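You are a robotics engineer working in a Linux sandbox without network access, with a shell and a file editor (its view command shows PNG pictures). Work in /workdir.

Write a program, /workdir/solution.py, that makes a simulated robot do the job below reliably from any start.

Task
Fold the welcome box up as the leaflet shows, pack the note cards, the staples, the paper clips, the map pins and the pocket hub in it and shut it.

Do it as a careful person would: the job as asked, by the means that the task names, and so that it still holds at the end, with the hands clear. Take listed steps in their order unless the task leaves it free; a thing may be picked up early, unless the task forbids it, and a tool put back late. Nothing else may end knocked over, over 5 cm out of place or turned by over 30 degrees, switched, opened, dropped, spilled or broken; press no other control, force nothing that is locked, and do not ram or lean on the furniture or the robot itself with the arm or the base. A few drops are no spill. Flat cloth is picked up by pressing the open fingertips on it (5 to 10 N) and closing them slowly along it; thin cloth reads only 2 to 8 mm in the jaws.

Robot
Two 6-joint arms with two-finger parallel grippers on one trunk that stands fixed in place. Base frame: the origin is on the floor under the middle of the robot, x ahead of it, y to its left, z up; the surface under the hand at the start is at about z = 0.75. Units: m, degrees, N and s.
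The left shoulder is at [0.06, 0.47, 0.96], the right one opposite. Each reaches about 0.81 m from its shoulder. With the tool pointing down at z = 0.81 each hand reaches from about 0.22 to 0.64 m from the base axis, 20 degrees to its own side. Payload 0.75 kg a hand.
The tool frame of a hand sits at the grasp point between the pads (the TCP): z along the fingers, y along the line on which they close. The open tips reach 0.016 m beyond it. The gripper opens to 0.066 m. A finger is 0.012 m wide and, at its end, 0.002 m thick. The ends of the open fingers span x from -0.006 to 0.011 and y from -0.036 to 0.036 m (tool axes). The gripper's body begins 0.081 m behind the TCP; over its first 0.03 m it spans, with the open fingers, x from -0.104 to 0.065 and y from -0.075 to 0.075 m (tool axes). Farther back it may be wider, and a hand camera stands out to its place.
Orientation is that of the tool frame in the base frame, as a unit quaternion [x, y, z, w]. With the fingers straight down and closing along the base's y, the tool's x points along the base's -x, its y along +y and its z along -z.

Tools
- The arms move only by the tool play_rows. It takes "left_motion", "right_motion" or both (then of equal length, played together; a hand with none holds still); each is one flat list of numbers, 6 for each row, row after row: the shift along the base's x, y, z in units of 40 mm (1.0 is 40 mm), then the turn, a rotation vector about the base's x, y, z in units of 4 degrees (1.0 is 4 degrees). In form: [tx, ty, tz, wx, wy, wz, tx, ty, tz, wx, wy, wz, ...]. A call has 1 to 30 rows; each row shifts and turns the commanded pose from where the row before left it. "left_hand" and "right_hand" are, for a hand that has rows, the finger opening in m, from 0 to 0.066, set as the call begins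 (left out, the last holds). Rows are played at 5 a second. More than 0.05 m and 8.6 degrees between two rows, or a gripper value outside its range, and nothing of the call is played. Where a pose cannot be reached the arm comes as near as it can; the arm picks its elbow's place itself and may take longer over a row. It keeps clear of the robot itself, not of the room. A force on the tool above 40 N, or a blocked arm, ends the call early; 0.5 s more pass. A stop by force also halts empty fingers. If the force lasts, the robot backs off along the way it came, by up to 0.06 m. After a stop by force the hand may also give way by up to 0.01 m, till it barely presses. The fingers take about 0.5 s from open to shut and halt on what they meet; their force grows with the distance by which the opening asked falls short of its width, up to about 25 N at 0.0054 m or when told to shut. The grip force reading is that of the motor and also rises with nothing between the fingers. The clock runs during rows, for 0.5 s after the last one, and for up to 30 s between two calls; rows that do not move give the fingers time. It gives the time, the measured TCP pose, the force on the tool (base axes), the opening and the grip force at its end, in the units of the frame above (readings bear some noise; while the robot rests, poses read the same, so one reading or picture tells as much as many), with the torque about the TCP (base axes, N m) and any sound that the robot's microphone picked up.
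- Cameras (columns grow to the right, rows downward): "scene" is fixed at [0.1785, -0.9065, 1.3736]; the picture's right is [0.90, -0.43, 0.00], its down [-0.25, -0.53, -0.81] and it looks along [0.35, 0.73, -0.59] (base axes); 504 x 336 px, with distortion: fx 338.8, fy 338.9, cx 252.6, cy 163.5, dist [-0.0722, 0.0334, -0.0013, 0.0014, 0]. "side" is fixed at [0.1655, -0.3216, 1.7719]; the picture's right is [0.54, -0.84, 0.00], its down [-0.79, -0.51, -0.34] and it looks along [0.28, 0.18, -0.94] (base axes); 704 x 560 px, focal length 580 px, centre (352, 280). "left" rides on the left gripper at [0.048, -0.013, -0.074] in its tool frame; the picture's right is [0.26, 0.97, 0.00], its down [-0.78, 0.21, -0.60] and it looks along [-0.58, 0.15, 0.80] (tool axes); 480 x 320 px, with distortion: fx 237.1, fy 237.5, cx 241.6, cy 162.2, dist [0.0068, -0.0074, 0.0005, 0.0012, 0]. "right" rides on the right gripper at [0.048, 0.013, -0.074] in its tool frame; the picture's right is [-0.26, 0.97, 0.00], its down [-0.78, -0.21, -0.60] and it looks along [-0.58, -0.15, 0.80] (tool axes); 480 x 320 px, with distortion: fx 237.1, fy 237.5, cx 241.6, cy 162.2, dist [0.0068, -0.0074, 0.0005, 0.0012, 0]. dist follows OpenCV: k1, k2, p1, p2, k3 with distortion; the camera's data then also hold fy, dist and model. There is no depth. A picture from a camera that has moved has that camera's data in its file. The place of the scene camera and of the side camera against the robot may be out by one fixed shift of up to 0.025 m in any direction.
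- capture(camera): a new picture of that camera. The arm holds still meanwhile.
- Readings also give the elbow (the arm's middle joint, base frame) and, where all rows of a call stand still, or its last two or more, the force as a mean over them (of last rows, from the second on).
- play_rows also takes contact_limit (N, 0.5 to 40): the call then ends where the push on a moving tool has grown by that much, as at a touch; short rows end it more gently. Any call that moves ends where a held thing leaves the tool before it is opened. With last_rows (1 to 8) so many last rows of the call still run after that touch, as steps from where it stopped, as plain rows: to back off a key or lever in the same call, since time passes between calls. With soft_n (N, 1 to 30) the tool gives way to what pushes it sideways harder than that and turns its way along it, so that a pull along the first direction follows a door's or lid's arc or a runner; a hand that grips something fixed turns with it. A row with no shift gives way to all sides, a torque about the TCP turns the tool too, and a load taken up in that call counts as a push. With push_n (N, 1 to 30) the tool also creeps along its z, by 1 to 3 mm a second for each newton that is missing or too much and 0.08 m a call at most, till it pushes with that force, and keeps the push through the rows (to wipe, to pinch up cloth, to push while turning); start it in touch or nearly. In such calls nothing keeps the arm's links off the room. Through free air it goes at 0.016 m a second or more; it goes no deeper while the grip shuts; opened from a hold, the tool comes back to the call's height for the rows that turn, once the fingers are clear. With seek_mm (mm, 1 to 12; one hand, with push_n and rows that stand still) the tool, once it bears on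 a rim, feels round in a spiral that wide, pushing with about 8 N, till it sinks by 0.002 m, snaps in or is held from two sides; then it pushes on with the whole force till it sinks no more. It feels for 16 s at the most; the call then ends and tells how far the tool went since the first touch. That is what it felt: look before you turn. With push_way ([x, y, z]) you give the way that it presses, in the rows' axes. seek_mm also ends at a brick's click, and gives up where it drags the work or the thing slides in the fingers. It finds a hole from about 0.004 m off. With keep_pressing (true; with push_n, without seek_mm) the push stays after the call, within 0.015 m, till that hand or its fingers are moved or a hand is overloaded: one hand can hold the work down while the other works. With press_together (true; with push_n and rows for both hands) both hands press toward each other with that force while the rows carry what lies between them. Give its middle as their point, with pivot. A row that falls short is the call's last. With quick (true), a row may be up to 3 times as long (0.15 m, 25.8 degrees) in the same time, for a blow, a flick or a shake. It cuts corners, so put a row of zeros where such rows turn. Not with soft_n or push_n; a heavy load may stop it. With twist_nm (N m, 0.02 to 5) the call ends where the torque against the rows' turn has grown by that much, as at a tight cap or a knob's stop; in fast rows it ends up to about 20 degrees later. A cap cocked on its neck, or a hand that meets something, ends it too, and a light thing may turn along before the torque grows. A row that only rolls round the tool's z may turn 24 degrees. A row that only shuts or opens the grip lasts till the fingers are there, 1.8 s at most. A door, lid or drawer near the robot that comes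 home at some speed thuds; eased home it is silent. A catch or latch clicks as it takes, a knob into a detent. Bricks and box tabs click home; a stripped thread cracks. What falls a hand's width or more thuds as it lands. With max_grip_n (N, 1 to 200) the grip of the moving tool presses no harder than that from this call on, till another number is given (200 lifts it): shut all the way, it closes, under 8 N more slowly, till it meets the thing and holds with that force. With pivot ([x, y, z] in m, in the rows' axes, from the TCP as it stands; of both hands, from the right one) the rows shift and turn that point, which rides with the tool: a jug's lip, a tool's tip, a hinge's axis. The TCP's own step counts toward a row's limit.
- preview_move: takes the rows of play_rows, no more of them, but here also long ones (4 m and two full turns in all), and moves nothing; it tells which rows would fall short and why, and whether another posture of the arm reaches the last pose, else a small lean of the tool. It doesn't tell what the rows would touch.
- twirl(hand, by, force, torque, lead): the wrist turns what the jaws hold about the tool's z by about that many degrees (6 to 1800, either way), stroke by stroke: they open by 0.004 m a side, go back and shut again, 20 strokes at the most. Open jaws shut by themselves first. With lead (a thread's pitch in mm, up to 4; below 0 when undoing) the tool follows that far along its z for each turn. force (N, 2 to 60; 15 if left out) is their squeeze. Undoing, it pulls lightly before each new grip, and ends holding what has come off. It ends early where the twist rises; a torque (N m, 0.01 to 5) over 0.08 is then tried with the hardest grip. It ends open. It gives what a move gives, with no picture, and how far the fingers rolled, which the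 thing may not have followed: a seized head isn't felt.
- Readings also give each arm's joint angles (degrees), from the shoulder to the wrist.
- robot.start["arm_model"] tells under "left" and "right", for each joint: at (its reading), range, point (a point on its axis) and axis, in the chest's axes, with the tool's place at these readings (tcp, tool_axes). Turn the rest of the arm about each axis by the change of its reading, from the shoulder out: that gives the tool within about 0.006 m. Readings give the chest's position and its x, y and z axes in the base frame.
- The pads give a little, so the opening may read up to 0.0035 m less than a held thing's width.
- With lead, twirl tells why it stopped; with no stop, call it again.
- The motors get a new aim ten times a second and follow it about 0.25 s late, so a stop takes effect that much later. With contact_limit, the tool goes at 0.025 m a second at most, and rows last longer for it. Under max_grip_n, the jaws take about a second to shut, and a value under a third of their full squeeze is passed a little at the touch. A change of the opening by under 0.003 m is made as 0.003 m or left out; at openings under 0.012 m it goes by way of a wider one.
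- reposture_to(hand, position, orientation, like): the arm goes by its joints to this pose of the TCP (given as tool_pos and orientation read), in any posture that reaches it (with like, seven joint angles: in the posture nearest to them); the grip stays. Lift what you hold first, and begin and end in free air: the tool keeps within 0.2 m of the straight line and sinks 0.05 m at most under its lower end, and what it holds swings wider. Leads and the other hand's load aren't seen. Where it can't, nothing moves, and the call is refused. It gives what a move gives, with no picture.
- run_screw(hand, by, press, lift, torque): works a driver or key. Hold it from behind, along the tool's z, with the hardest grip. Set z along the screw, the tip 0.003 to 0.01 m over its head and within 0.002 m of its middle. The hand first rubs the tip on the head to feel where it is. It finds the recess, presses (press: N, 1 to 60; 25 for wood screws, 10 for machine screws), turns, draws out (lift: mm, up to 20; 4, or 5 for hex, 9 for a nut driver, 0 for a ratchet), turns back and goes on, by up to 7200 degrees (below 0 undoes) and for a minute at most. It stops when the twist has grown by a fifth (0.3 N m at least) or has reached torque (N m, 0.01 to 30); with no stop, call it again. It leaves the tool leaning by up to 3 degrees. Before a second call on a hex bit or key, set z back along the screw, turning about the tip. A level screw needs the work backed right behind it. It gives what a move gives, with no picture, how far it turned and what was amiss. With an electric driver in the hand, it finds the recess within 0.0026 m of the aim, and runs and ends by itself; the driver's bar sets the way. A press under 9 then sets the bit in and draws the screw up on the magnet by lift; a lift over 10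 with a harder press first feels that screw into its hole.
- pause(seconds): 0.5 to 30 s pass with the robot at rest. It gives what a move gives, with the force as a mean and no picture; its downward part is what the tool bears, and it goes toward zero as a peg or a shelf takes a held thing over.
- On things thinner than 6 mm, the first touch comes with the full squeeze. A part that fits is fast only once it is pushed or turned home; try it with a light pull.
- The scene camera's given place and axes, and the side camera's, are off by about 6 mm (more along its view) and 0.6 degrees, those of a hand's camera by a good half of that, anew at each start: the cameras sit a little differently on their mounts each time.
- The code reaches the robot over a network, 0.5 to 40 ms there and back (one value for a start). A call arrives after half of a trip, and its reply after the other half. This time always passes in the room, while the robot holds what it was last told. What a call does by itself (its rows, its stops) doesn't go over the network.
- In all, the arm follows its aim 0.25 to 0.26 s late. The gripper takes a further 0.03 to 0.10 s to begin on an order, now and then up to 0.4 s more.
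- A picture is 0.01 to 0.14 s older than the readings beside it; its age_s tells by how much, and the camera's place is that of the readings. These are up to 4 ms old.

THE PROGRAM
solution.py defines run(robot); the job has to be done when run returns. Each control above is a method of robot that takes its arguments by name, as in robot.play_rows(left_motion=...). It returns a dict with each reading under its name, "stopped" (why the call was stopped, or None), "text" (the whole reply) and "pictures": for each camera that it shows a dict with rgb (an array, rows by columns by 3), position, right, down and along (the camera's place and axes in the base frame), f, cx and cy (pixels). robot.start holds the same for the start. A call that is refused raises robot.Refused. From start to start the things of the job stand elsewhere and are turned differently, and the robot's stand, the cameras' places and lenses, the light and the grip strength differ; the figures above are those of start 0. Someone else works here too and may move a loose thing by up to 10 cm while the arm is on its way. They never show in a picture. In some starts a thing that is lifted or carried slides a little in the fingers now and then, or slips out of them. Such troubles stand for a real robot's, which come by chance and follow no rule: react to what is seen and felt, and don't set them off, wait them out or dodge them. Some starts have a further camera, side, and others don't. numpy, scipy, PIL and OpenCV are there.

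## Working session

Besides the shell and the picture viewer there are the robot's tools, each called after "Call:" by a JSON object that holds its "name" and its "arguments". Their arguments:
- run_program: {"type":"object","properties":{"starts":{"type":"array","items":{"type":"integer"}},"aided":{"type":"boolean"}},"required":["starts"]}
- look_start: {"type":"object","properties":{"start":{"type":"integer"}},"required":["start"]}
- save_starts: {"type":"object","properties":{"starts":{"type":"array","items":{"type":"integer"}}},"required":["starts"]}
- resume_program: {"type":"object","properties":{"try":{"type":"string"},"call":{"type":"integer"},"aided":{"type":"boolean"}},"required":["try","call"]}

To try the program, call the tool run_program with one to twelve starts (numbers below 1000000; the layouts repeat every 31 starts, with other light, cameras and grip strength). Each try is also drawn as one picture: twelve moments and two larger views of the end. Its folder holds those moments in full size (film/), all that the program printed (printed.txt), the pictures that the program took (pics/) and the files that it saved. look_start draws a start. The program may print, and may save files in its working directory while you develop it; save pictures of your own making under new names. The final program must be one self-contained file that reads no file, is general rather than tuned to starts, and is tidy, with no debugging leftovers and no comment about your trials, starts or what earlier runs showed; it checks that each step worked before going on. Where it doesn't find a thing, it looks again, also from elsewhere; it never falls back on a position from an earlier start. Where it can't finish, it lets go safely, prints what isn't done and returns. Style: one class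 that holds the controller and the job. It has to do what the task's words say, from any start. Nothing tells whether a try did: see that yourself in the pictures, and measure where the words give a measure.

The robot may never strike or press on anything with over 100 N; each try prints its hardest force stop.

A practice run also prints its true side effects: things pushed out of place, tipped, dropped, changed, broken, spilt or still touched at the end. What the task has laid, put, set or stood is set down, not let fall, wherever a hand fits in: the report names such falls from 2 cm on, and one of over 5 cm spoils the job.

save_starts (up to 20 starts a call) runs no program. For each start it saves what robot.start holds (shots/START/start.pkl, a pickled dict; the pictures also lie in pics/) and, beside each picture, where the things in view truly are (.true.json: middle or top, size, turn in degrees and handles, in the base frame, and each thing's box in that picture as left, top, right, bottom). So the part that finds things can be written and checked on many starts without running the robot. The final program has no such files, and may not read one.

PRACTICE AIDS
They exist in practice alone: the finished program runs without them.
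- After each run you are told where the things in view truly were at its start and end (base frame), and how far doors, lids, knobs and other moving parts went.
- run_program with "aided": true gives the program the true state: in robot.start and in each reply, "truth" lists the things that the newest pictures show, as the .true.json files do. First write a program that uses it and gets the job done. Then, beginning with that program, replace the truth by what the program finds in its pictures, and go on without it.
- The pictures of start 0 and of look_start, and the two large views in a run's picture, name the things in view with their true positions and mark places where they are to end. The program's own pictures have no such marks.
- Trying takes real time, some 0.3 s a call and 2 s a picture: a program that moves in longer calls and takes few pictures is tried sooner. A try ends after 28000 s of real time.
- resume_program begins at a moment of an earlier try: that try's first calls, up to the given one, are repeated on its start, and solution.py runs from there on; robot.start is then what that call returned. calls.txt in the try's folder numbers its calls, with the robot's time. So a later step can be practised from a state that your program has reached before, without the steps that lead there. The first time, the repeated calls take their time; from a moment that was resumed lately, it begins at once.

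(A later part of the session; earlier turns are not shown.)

```bash
cd /workdir && ls && wc -l p/*.py
```

```text
__pycache__
ed.py
lib.py
m1.py
m2.py
m3.py
m4.py
mk
mm
mock.py
o
oo
p
pics
runs
shots
show.py
solution.py
src
start0
t1.py
t10.py
t11.py
t12.py
t13.py
t14.py
t15.py
t16.py
t17.py
t18.py
t19.py
t2.py
t20.py
t21.py
t22.py
t23.py
t24.py
t3.py
t4.py
t5.py
t6.py
t7.py
t8.py
t9.py
v
  313 p/1geom.py
  231 p/1see.py
  277 p/2arm.py
  178 p/3see.py
  230 p/4job.py
   81 p/5front.py
  157 p/6lid.py
  113 p/7pack.py
   56 p/8run.py
   94 p/dev.py
    8 p/x.py
 1738 total
```

```bash
cd /workdir && cat p/1geom.py p/2arm.py
```

```text
"""Folds a roll-end mailer box, packs five goods into it and shuts it."""
import re
from contextlib import suppress
from functools import lru_cache, partial
from itertools import product
from types import SimpleNamespace as Rec

import cv2
import numpy as np
from scipy.ndimage import gaussian_filter1d
from scipy.optimize import least_squares
from scipy.spatial import cKDTree
from scipy.spatial.transform import Rotation

rad, deg, norm = np.radians, np.degrees, np.linalg.norm
TABLE = 0.75
TRAY = np.array([0.085, 0.15, 0.008])                     # half width, half length, height
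OTHER = {"left": "right", "right": "left"}

# The arms: shoulders, joint signs, limits and axes, link masses (link, kg, centre).
SHOULDER = {"left": np.array([0.06, 0.47, 0.96]), "right": np.array([0.06, -0.47, 0.96])}
JOINT_SIGN = {"left": np.array([-1.0, 1, 1, -1, 1, -1]), "right": np.ones(6)}
JOINT_LOW = rad([-175, -104, 2, -175, -105, -175])
JOINT_HIGH = rad([175, 70, 178, 175, 126, 175])
JOINT_AXIS = (2, 1, 1, 2, 1, 2)
MASSES = ((1, 0.79, (0.02, 0, 0.22)), (2, 0.32, (0, 0, 0.105)), (3, 0.41, (0, 0, 0.05)),
          (4, 0.12, (0, 0, 0.047)), (5, 0.6, (-0.012, 0, -0.11)))
GIVE = np.array([1.0, 0.27, 0.27, 2.0, 1.1, 5])           # degrees per N m of a push
SAG = np.array([0, 0.17, 0.22, 1.0, 0.6, 5])              # degrees per N m of these masses
STICK = np.array([0.25, 0.1, 0.22, 0.1, 0.13, 0.25])      # degrees lost to friction
STICK_LOAD = np.array([0, 0.095, 0.07, 0, 0, 0])          # more of them per N m
TIP, WIDE = 0.016, 0.066                                  # fingertip beyond the TCP; full opening
GOOD, POOR = -6, -45                                      # scores of a way that needs no bettering, and of a useless one
SHIFT_COST = (40, 40, 6)                                  # off the score for sliding the box, per m and per radian

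# The blank, lying flat: origin under the middle of its floor, y toward the lid.
BOARD = 0.0028
FLOOR_HOLDS = [(x, y, BOARD) for x, y in ((0, 0.02), (0, 0.05), (0.035, 0.012), (-0.035, 0.012), (0, 0.072), (0, 0.005))]

# The goods: length, width and height, colour, and their places on the box's floor.
GOODS = {"map pins": Rec(size=(0.048, 0.036, 0.02), colour=(0.4, 0.3, -0.8), berth=(0.054, 0.039)),
         "staples": Rec(size=(0.064, 0.036, 0.017), colour=(-0.7, 0, 0.7), berth=(0.054, -0.025)),
         "paper clips": Rec(size=(0.054, 0.038, 0.02), colour=(0.8, -0.4, -0.4), berth=(-0.055, -0.028)),
         "note cards": Rec(size=(0.088, 0.054, 0.018), colour=(-0.7, 0.7, 0), berth=(0, 0.008)),
         "pocket hub": Rec(size=(0.056, 0.034, 0.017), colour=None, berth=(-0.054, 0.035))}

# Rolling the front wall shut: the outer fingertip out from and above its crease, tilt, opening, push inward and down.
LOCKING = [(0.1, 0.034, 50, 0.042, 0, 0), (0.05, 0.033, 50, 0.042, 2, 0), (0.03, 0.024, 50, 0.058, 4, 0),
           (0.015, 0.024, 50, 0.058, 5, 2), (0.004, 0.024, 50, 0.058, 5, 3), (0.003, 0.025, 38, 0.054, 4, 5),
           (0.003, 0.026, 25, 0.051, 3, 8), (0.003, 0.024, 17, 0.047, 2, 9), (0.003, 0.021, 10, 0.042, 2, 8),
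           (0.003, 0.016, 3, 0.035, 2, 5), (0.002, 0.011, -4, 0.026, 2, 3), (0.002, 0.008, -4, 0.026, 2, 7),
           (0.002, 0.008, -4, 0.009, 0, 10)]
# Bringing the lid over: the angles of the back wall and the lid, the fingertips' way along the lid, the tool's tilt.
SWEEP = [(60, 4, 0.095, 65), (80, 6, 0.06, 60), (90, 10, 0.045, 55), (90, 25, 0.042, 54), (90, 40, 0.042, 53),
         (90, 50, 0.046, 52), (90, 58, 0.05, 52)]


def both_sides(half):
    return half + [(-x, y) for x, y in half[::-1]]


def blank_panels():
    """Each panel's parent, a point of its crease, its way out from there, and its outline."""
    panels = {
        "floor": (None, (0, 0), (1, 0), both_sides([(0.1015, -0.0816), (0.1015, 0.0816)])),
        "front wall": ("floor", (0, -0.0816), (0, -1), both_sides([(0.1023, -0.1295), (0.1023, -0.0816)])),
        "wall top": ("front wall", (0, -0.1295), (0, -1), both_sides([(0.099, -0.1364), (0.099, -0.1295)])),
        "inner wall": ("wall top", (0, -0.1364), (0, -1), both_sides(
            [(0.039, -0.1835), (0.041, -0.1868), (0.072, -0.1868), (0.074, -0.1835), (0.0954, -0.1835), (0.099, -0.1364)])),
        "back wall": ("floor", (0, 0.0816), (0, 1), both_sides([(0.101, 0.0816), (0.101, 0.1291)])),
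        "lid": ("back wall", (0, 0.1291), (0, 1), both_sides([(0.0968, 0.1291), (0.0968, 0.2823)])),
        "lid flap": ("lid", (0, 0.2823), (0, 1), both_sides([(0.0922, 0.2823), (0.08, 0.321)])),
    }
    paired = {
        "side": ("floor", (0.1015, 0), (1, 0),
                 [(0.1015, -0.0782), (0.149, -0.0782), (0.149, 0.0782), (0.1015, 0.0782)]),
        "front ear": ("side", (0.126, -0.0782), (0, -1),
                      [(0.1045, -0.1395), (0.1374, -0.1395), (0.1475, -0.1187), (0.1475, -0.0782),
                       (0.1045, -0.0782)]),
        "back ear": ("side", (0.126, 0.0782), (0, 1),
                     [(0.1045, 0.0782), (0.1475, 0.0782), (0.1475, 0.113), (0.137, 0.132), (0.1045, 0.132)]),
        "lid wing": ("lid", (0.0968, 0.219), (1, 0),
                     [(0.0968, 0.135), (0.1087, 0.139), (0.121, 0.1494), (0.131, 0.1643), (0.137, 0.1785),
                      (0.137, 0.259), (0.0968, 0.2745)]),
    }
    for side, s in (("right ", 1), ("left ", -1)):
        for name, (parent, at, out, outline) in paired.items():
            panels[side + name] = (side + parent if parent == "side" else parent, (s * at[0], at[1]),
                                   (s * out[0], out[1]), [(s * x, y) for x, y in outline[::s]])
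    return {name: Rec(parent=parent, outline=np.array(outline),
                      extent=((*np.min(outline, 0), 0), (*np.max(outline, 0), BOARD)),
                      crease=pose([*at, BOARD / 2], rot_z(np.arctan2(out[1], out[0]))))
            for name, (parent, at, out, outline) in panels.items()}


def rot_x(a):
    c, s = np.cos(a), np.sin(a)
    return np.array([[1, 0, 0], [0, c, -s], [0, s, c]])


def rot_y(a):
    c, s = np.cos(a), np.sin(a)
    return np.array([[c, 0, s], [0, 1, 0], [-s, 0, c]])


def rot_z(a):
    c, s = np.cos(a), np.sin(a)
    return np.array([[c, -s, 0], [s, c, 0], [0, 0, 1]])


def rot_vector(R):
    return cv2.Rodrigues(np.array(R, float))[0].ravel()


def rot_matrix(v):
    return cv2.Rodrigues(np.array(v, float))[0]


def pose(p=(0, 0, 0), R=np.eye(3)):
    T = np.eye(4)
    T[:3, :3], T[:3, 3] = R, p
    return T


def inverse(T):
    return pose(-T[:3, :3].T @ T[:3, 3], T[:3, :3].T)


def apply(T, points):
    return np.asarray(points, float) @ T[:3, :3].T + T[:3, 3]


def unit(v):
    return np.asarray(v, float) / norm(v)


def wrap(a):
    return (a + np.pi) % (2 * np.pi) - np.pi


def heading(T):
    return np.arctan2(T[1, 0], T[0, 0])


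def axes(z, y):
    """The orientation with this z axis and its y axis nearest to the given one."""
    z = unit(z)
    y = unit(np.asarray(y, float) - z * np.dot(y, z))
    return np.c_[np.cross(y, z), y, z]


def blend(A, B, s):
    turn = rot_matrix(rot_vector(B[:3, :3] @ A[:3, :3].T) * s)
    return pose(A[:3, 3] + (B[:3, 3] - A[:3, 3]) * s, turn @ A[:3, :3])


def in_rows(start, path, speed, spin):
    """The poses, five a second, that follow a path at these speeds (m/s, degrees/s)."""
    rows = []
    for goal in path:
        seconds = max(norm(goal[:3, 3] - start[:3, 3]) / speed,
                      deg(norm(rot_vector(goal[:3, :3] @ start[:3, :3].T))) / spin)
        n = max(1, int(np.ceil(5 * seconds)))
        rows += [blend(start, goal, (i + 1) / n) for i in range(n)]
        start = goal
    return rows


def as_rows(poses):
    return [float(v) for A, B in zip(poses, poses[1:])
            for v in (*(B[:3, 3] - A[:3, 3]) / 0.04, *deg(rot_vector(B[:3, :3] @ A[:3, :3].T)) / 4)]


def tip_at(frame, point, R, tool_point=(0, 0, TIP)):
    """The tool pose that puts a point of the tool on a point of the frame, turned by R in that frame."""
    return frame @ pose(np.asarray(point, float) - R @ np.asarray(tool_point, float), R)


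def leaning(hand, point, tilt, roll=0, swing=0):
    """The fingertips on a point, the tool tilted back toward its shoulder or, by swing, past it."""
    out = point - SHOULDER[hand]
    return tip_at(pose(), point, rot_z(np.arctan2(out[1], out[0]) + rad(swing)) @ rot_y(-rad(tilt)) @ DOWN @ rot_z(rad(roll)))


def nearer_hand(T):
    return "left" if T[1, 3] > 0 else "right"


def link_frames(hand, q):
    frames = [pose(SHOULDER[hand], rot_z(q[0]))]
    for p, R in (((0, 0, 0), rot_y(q[1])), ((0.05955, 0, 0.3), rot_y(q[2])), ((0, 0, 0.2), rot_z(q[3])),
                 ((0, 0, 0.1), rot_y(q[4])), ((0, 0, 0.1998), rot_z(q[5]))):
        frames.append(frames[-1] @ pose(p, R))
    return frames


def forward(hand, q):
    return link_frames(hand, q)[-1]


def joints_for(hand, T, near=None):
    """The joint angles of a tool pose, or None where it is too far."""
    wrist = T[:3, 3] - 0.1998 * T[:3, 2] - SHOULDER[hand]
    upper, fore, crook = np.hypot(0.05955, 0.3), 0.3, np.arctan2(0.05955, 0.3)
    c = (wrist @ wrist - upper ** 2 - fore ** 2) / (2 * upper * fore)
    if abs(c) > 0.985:
        return None
    bend = np.arccos(c)
    q1 = np.arctan2(wrist[1], wrist[0])
    q2 = np.arctan2(norm(wrist[:2]), wrist[2]) - np.arctan2(fore * np.sin(bend), upper + fore * c) - crook
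    M = (rot_z(q1) @ rot_y(q2 + bend + crook)).T @ T[:3, :3]
    q = np.array([q1, q2, bend + crook, np.arctan2(M[1, 2], M[0, 2]), np.arccos(np.clip(M[2, 2], -1, 1)),
                  np.arctan2(M[2, 1], -M[2, 0])])
    if near is None:
        return q
    both = (q, q + [0, 0, 0, np.pi, -2 * q[4], np.pi])
    return min((near + wrap(x - near) for x in both), key=lambda x: np.abs(x - near).sum())


def joint_room(q):
    return -99 if q is None else deg(min((q - JOINT_LOW).min(), (JOINT_HIGH - q).min()))


def ease(q):
    """Scores a posture: zero where it is well clear of the joints' limits, the straight wrist and the straight elbow."""
    if q is None:
        return -np.inf
    elbow, roll, wrist = deg(q[2:5])
    return (min(0, joint_room(q) - 15) + 0.3 * min(0, elbow - 55) + min(0, 95 - abs(roll))
            + 0.5 * min(0, wrist - 20) + 3 * min(0, wrist - 13) - 0.5 * abs(q[5]))


def tightness(room):
    """Scores a clearance: zero where it is ample."""
    return 2000 * min(0, room - 0.005) if room > -0.004 else -np.inf


def joint_path(hand, poses, q=None):
    """Joint angles along poses, with more rows where the wrist swings; None where the arm can't follow."""
    path = []
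    for T in poses:
        goals = [T]
        while goals:
            new = joints_for(hand, goals[-1], q)
            if joint_room(new) < 4 or new[4] < rad(7) or len(goals) > 4:
                return None
            if q is not None and np.abs(new - q).max() > rad(10):
                goals.append(blend(forward(hand, q), goals[-1], 0.5))
            else:
                q = new
                path.append(q)
                goals.pop()
    return path


def joint_torques(frames, link, point, force):
    """What a force at a point of a link asks of each joint."""
    return np.array([np.cross(point - T[:3, 3], force) @ T[:3, k] if j <= link else 0.0
                     for j, (T, k) in enumerate(zip(frames, JOINT_AXIS))])


def weight_torques(frames):
    return sum(joint_torques(frames, link, apply(frames[link], centre), (0, 0, -9.81 * mass))
               for link, mass, centre in MASSES)


def panel_frames(place, angles):
    """For each panel, what takes its points from the flat blank to the room."""
    frames = {}
    for name, panel in PANELS.items():
        frames[name] = place if panel.parent is None else (
            frames[panel.parent] @ panel.crease @ pose(R=rot_y(-rad(angles[name]))) @ inverse(panel.crease))
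    return frames


@lru_cache(None)
def hand_points(opening):
    """Points on the fingers, and points on the rest of the hand, in the tool frame."""
    fingers = [(0.0025 + sx * (0.0055 + 0.33 * min(d, 0.068)), sy * (opening / 2 + y), TIP - d)
               for d in (0, 0.012, 0.024, 0.036, 0.05, 0.07, 0.09) for sx in (-1, 0, 1) for sy in (-1, 1)
               for y in (0.1 * d, min(0.0017 + 0.45 * d, 0.017 + 0.14 * d))]
    body = [(x, y, z) for x in (-0.024, 0.028) for y in np.linspace(-0.072, 0.072, 7) for z in (-0.075, -0.11)]
    body += [(x, y, z) for y in (-0.025, 0.025) for x, z in (
        (0.065, -0.078), (0.06, -0.105), (-0.07, -0.1), (-0.095, -0.09), (-0.115, -0.085), (-0.125, -0.12),
        (-0.095, -0.15), (-0.06, -0.17), (0.035, -0.14), (0.035, -0.17), (0.03, -0.21), (-0.03, -0.21))]
    return np.array(fingers), np.array(body)


def arm_points(hand, q, opening):
    """Points on the fingers, and points on the rest of the hand and the forearm, in the room."""
    frames = link_frames(hand, q)
    fingers, body = (apply(frames[5], points) for points in hand_points(round(opening, 3)))
    forearm = [(x, y, z) for z in (0, 0.06, 0.12, 0.18, 0.24, 0.29) for x, y in ((0.03, 0), (-0.02, 0.04), (-0.02, -0.04))]
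    return fingers, np.vstack([body, apply(frames[2], forearm)])


def outside(points, low, high):
    """How far points lie outside a box with these corners; below zero inside it."""
    over = np.maximum(np.asarray(low) - points, points - np.asarray(high))
    return norm(np.maximum(over, 0), axis=-1) + np.minimum(over.max(-1), 0)


def jaw_gap(length, pin, angle, tilt):
    """The opening that holds a panel at an angle, one fingertip resting this far inside its crease."""
    a, t = rad(angle), rad(tilt)
    if angle - tilt > 84:                                 # the other one's tip is on the panel's face
        return (BOARD / 2 * (1 + np.cos(a)) + pin * np.sin(a)) / np.sin(a - t)
    return (pin * np.cos(t) + length * np.cos(a - t) + BOARD / 2 * (np.sin(a - t) - np.sin(t))
            - 0.1 * (length * np.sin(a - t) - pin * np.sin(t)))


class Trouble(Exception):
    """A step can't be done or didn't work."""


class BoxPacker:
    """Drives both arms, keeps a model of the box and the goods up to date, and does the job."""

    def __init__(self, robot):
        self.robot = robot
        self.reading = robot.start
        self.arm = {hand: Rec(mount=np.eye(4), offset=np.zeros(6), eye=np.eye(4), slack=np.zeros(6), lag=np.zeros(6),
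                              force=np.zeros(3), opening=WIDE, busy=False, command=None, q=self.read_joints(hand))
                    for hand in SHOULDER}
        self.place = None
        self.angle = {name: 0.0 for name in PANELS}
        self.keep = 0.59
        self.bar = POOR
        self.clicks = 0
        self.tray = None
        self.goods = {}
        self.set_down = set()
        self.near_limit = ([0], [0.2])
        self.far_limit = ([0], [0.55])

    # ------------------------------------------------------------------ the arms

    def call(self, control, **arguments):
        try:
            reply = getattr(self.robot, control)(**arguments)
        except self.robot.Refused as refusal:
            raise Trouble(f"{control} was refused: {refusal}") from refusal
        if "left_tool_pos" in reply:
            self.reading = reply
        self.clicks += str(reply.get("heard")).count("click")
        return reply

    def read_pose(self, hand):
        return pose(self.reading[hand + "_tool_pos"],
                    Rotation.from_quat(self.reading[hand + "_orientation"]).as_matrix())

    def read_joints(self, hand):
        return rad(np.array(self.reading[hand + "_joint angles"])[[0, 1, 3, 4, 5, 6]]) * JOINT_SIGN[hand]

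    def joints(self, hand):
        """The joint angles at which a faultless arm would have its tool where this one's is."""
        arm, read = self.arm[hand], self.read_joints(hand)
        q = joints_for(hand, arm.mount @ self.read_pose(hand), read)
        return (read if q is None else q) + arm.offset

    def command_for(self, hand, q):
        return inverse(self.arm[hand].mount) @ forward(hand, q - self.arm[hand].offset)

    def tool(self, hand):
        return forward(hand, self.joints(hand))

    def aim(self, hand):
        return forward(hand, self.arm[hand].q)

    def opening(self, hand):
        return self.reading[hand + "_opening"]

    def reposture(self, hand, q):
        """Goes by the joints; this also makes the commanded pose known, from which rows count."""
        arm = self.arm[hand]
        T = self.command_for(hand, q)
        reply = self.call("reposture_to", hand=hand, position=T[:3, 3].tolist(),
                          orientation=Rotation.from_matrix(T[:3, :3]).as_quat().tolist(),
                          like=np.insert(deg((q - arm.offset) * JOINT_SIGN[hand]), 2, 0).tolist())
        if reply["stopped"]:
            self.settle()
            raise Trouble(f"the {hand} arm stopped: {reply['stopped']}")
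        arm.command, arm.q, arm.force = T, q, np.zeros(3)

    def settle(self):
        """After a stop the commands are where the arms have got to."""
        for hand, arm in self.arm.items():
            arm.command, arm.q, arm.force = self.holding(hand), self.joints(hand), np.zeros(3)

    def holding(self, hand):
        """The command that keeps an arm where it is against its own weight."""
        q = self.read_joints(hand)
        sag = rad(SAG * weight_torques(link_frames(hand, q)))
        return forward(hand, q - sag) @ inverse(forward(hand, q)) @ self.read_pose(hand)

    def true_up(self, hand):
        """In free air, what the tool is off its aim tells how far the command is from what it was taken to be."""
        arm, tool, aim = self.arm[hand], self.tool(hand), self.aim(hand)
        if norm(self.reading[hand + "_ft_force"]) < 15:
            arm.command = pose(arm.command[:3, 3] + tool[:3, 3] - aim[:3, 3], tool[:3, :3] @ aim[:3, :3].T @ arm.command[:3, :3])

    def sync(self, hand):
        self.reposture(hand, self.joints(hand) - rad([0, 1.5, 0, 0, 0, 0]))

    def play(self, hand, path, opening=None, force=None, **options):
        """Plays joint angles as rows, allowing for sag and friction; force is what the fingertips are to exert."""
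        arm = self.arm[hand]
        before = arm.force
        if force is not None:
            arm.force = np.array(force, float)
        if not before.any():
            arm.lag = np.zeros(6)
        if opening is not None:
            options[hand + "_hand"] = arm.opening = float(np.clip(opening, 0, WIDE))
        commands = [arm.command]
        for i, q in enumerate(path):
            frames = link_frames(hand, q)
            weight = weight_torques(frames)
            force = before + (arm.force - before) * min(1, (i + 1) / min(3, len(path)))
            push = joint_torques(frames, 5, apply(frames[5], (0, 0, TIP)), force)
            step = (q - arm.q) / rad(0.15)
            arm.slack = np.clip(step, -0.5, 0.5) if arm.force[2] < -4 else np.clip(arm.slack + step, -1, 1)
            lead = (STICK + STICK_LOAD * abs(weight - 1.4 * push)) * arm.slack + GIVE * push - SAG * weight
            for goal in in_rows(arm.command, [self.command_for(hand, q + arm.lag + rad(lead))], 0.24, 42):
                commands.append(goal)
                arm.q, arm.command = q, goal
        while len(commands) > 1:
            reply = self.call("play_rows", **{hand + "_motion": as_rows(commands[:31])}, **options)
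            options.pop(hand + "_hand", None)
            done = 30
            if "left the tool" in str(reply["stopped"]):  # a panel gave way: both arms take up their loads again
                done = int(re.search(r"row (\d+)", reply["stopped"])[1])
                back = {hand: commands[done], OTHER[hand]: self.arm[OTHER[hand]].command}
                reply = self.call("play_rows", **{h + "_motion": as_rows([blend(self.holding(h), T, s / 3) for s in range(4)])
                                                  for h, T in back.items()})
            if reply["stopped"] or any("out of reach" in key for key in reply):
                self.settle()
                raise Trouble(f"the {hand} arm stopped: {reply['stopped'] or 'a row fell short'}")
            commands = commands[done:]

    def move(self, hand, *poses, speed=0.1, spin=30, **options):
        """Goes straight through the poses."""
        path = joint_path(hand, in_rows(self.aim(hand), poses, speed, spin), self.arm[hand].q)
        if path is None:
            raise Trouble(f"the {hand} arm can't follow its path")
        self.play(hand, path, **options)

    def stay(self, hand, rows=1, **options):
        self.play(hand, [self.arm[hand].q] * rows, **options)

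    def wait(self, seconds):
        self.call("pause", seconds=seconds)

    def room(self, hand, path, opening, others=None, touch=0, angles=()):
        """The least clearance along a path; below the height of touch the fingers may meet the box and the table."""
        parts = [arm_points(hand, q, opening) for q in path[::max(1, len(path) // 10)] + path[-1:]]
        fingers, body = (np.vstack(part) for part in zip(*parts))
        whole = np.vstack([fingers, body])
        loose = np.vstack([fingers[fingers[:, 2] > touch], body])
        gaps = [self.furniture_room(whole), loose[:, 2].min() - TABLE - 0.002,
                np.maximum(self.table_room(fingers) - 0.005, 3 * (fingers[:, 2] - TABLE - 0.006)).min()]
        if self.place is not None:
            for name, frame in panel_frames(self.place, self.angle | dict(angles)).items():
                gaps.append(outside(apply(inverse(frame), loose), *PANELS[name].extent).min() - 0.005)
        if others is None:
            others = self.cloud(OTHER[hand], [self.arm[OTHER[hand]].q], self.arm[OTHER[hand]].opening)
        if len(others):
            gaps.append(cKDTree(others).query(whole, distance_upper_bound=0.1)[0].min() - 0.04)
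        return np.nanmin(gaps)

    @staticmethod
    def cloud(hand, path, opening):
        return np.vstack([np.vstack(arm_points(hand, q, opening)) for q in path[::max(1, len(path) // 6)] + path[-1:]])

    def furniture_room(self, points, under=0):
        """How far points stay from the robot's stand (above this height), the tray, and the back of the table."""
        x, y, z = points.T
        gaps = [np.maximum(x - np.where(z < under, 0.08, 0.193), z - 0.86), np.interp(y, *self.far_limit) - x + 0.7 * (z - TABLE)]
        if self.tray is not None:
            gaps += [outside(apply(inverse(self.tray), points), -size - (0, 0, 1), size) for size in (TRAY + (0.004, 0.004, 0), TRAY + (-0.015, -0.015, 0.017))]
        return np.min(gaps)

    def table_room(self, points):
        return points[:, 0] - np.interp(points[:, 1], *self.near_limit)

    def route(self, hand, goal, height, opening):
        """Joint angles up to a height, over, and down to the goal; None where something is in the way."""
        def raised(T):
            return pose((0, 0, max(0, height - T[2, 3]))) @ T

        start = self.aim(hand)
        up = joint_path(hand, in_rows(start, [raised(start)], 0.15, 30), self.arm[hand].q) or [self.arm[hand].q]
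        approaches = (joint_path(hand, in_rows(goal, [goal, T], 0.12, 30)) for T in (raised(goal), goal @ pose((0, 0, -0.06)), goal))
        down = next(filter(None, approaches), None)
        if down is None:
            return None
        change = down[-1] - up[-1]
        n = 1 + int(max(deg(np.abs(change[[0, 3, 4, 5]]).sum() + abs(change[1] + change[2])) / 7.5,
                        deg(np.abs(change[:3]).max()) / 3.5))
        over = [up[-1] + change * i / n for i in range(n + 1)]
        lifted = [joints_for(hand, raised(forward(hand, q)), q) for q in over]
        if all(joint_room(q) > 2 and q[4] > rad(7) for q in lifted):
            over = lifted
        least = min(0, self.room(hand, up[-1:], opening), self.room(hand, down[-1:], opening))
        return (up, over, down[::-1]) if self.room(hand, over, opening) >= least - 1e-4 else None

    def travel(self, hand, goal, height=0.84, detour=True, **options):
        """Goes over everything to a pose; where there is no such way, by way of the resting place."""
        opening = options.get("opening", self.arm[hand].opening)
        if joints_for(hand, goal) is None:
            raise Trouble(f"the {hand} arm doesn't reach that far")
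        self.make_room(hand, np.linspace(self.arm[hand].q, joints_for(hand, goal), 6).tolist())
        route = next(filter(None, (self.route(hand, goal, height + more, opening) for more in (0, 0.04, 0.08, 0.14, 0.2))), None)
        if not route and not detour:
            raise Trouble(f"the {hand} arm finds no way")
        if not route:
            self.park(hand)
            return self.travel(hand, goal, height, False, **options)
        up, over, down = route
        self.play(hand, up + over[1:-1] + down[:1], **options)
        self.true_up(hand)
        if np.abs(down[-1] - down[0]).max() > 1e-3:
            self.play(hand, down)
            self.true_up(hand)

    def park(self, hand):
        goal = leaning(hand, SHOULDER[hand] * (1, 0.9, 1) + (0.27, 0, 0), 10)
        if norm(goal - self.aim(hand)) > 0.02:
            self.travel(hand, goal, 0.9, False)

    def make_room(self, hand, path):
        """Parks the other arm if it is idle and near this path."""
        other = self.arm[OTHER[hand]]
        gap = cKDTree(self.cloud(OTHER[hand], [other.q], WIDE)).query(self.cloud(hand, path[1:], WIDE))[0].min()
        if gap < 0.05 and not other.force.any() and not other.busy:
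            self.arm[hand].busy = True
            try:
                self.park(OTHER[hand])
            finally:
                self.arm[hand].busy = False

    def rated(self, ways, pose_of, steps, opening, touch, angles, spread):
        """The ways that their arms follow with ease and room, best first, down to a spread of scores."""
        for way in ways:
            way.score = -way.cost
            for step in (steps[-1], steps[0], steps[len(steps) // 2]):
                if way.score > self.bar:
                    way.score = min(way.score, ease(joints_for(way.hand, pose_of(way, *step))) - way.cost)
        found, bar = [], self.bar
        for way in sorted(ways, key=lambda way: -way.score):
            if way.score <= bar:
                break
            way.poses = [pose_of(way, *step) for step in steps]
            way.path = joint_path(way.hand, in_rows(way.poses[0], way.poses, 0.2, 40))
            if way.path:
                way.score = min(map(ease, way.path)) - way.cost - 0.5 * np.abs(np.diff(way.path, axis=0)).sum()
                way.score += tightness(self.room(way.hand, way.path, opening, (), touch, angles)) if way.score > bar else 0
                if way.score > bar:
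                    way.cloud, bar = self.cloud(way.hand, way.path, opening), max(bar, way.score - spread)
                    found.append(way)
        return sorted(found, key=lambda way: -way.score)

    def best(self, ways, pose_of, steps, opening, holds=(), moves=(), touch=np.inf):
        """The best way or None; with holds, also the one for the other hand while panels move to these angles."""
        ways = self.rated(ways, pose_of, steps, opening, touch, dict.fromkeys(moves, np.nan), 8 if holds else 0)
        if not ways or not holds:
            return ways[0] if ways else None
        holds = self.rated([hold for hold in holds if any(way.hand != hold.hand for way in ways)], self.over,
                           [[0.006], [0]], 0.02, holds[0].down[2, 3] + 0.002, moves, 12)
        found, bar = None, self.bar
        for way, hold in product(ways, holds):
            score = min(way.score, hold.score)
            if hold.hand != way.hand and score > bar:
                score += tightness(cKDTree(hold.cloud).query(way.cloud, distance_upper_bound=0.05)[0].min() - 0.04)
                if score > bar:
                    found, bar = Rec(**vars(way) | dict(hold=hold, score=score)), score
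        return found

    def press(self, hand, newtons):
        """Bears down with the fingertips, which are in touch; the aim counts from where they really rest."""
        arm = self.arm[hand]
        self.stay(hand, 2, force=(0, 0, -0.5 * newtons))
        arm.lag = self.joints(hand) - arm.q
        self.stay(hand, 2, force=(0, 0, -newtons))

    def catch_up(self, hand):
        """Makes up for most of what a loaded arm trails its aim, unless it pushes hard already."""
        arm = self.arm[hand]
        if norm(self.reading[hand + "_ft_force"]) < 20:
            arm.lag = arm.lag + 0.6 * np.clip(arm.q - self.joints(hand), -rad(2), rad(2))
```

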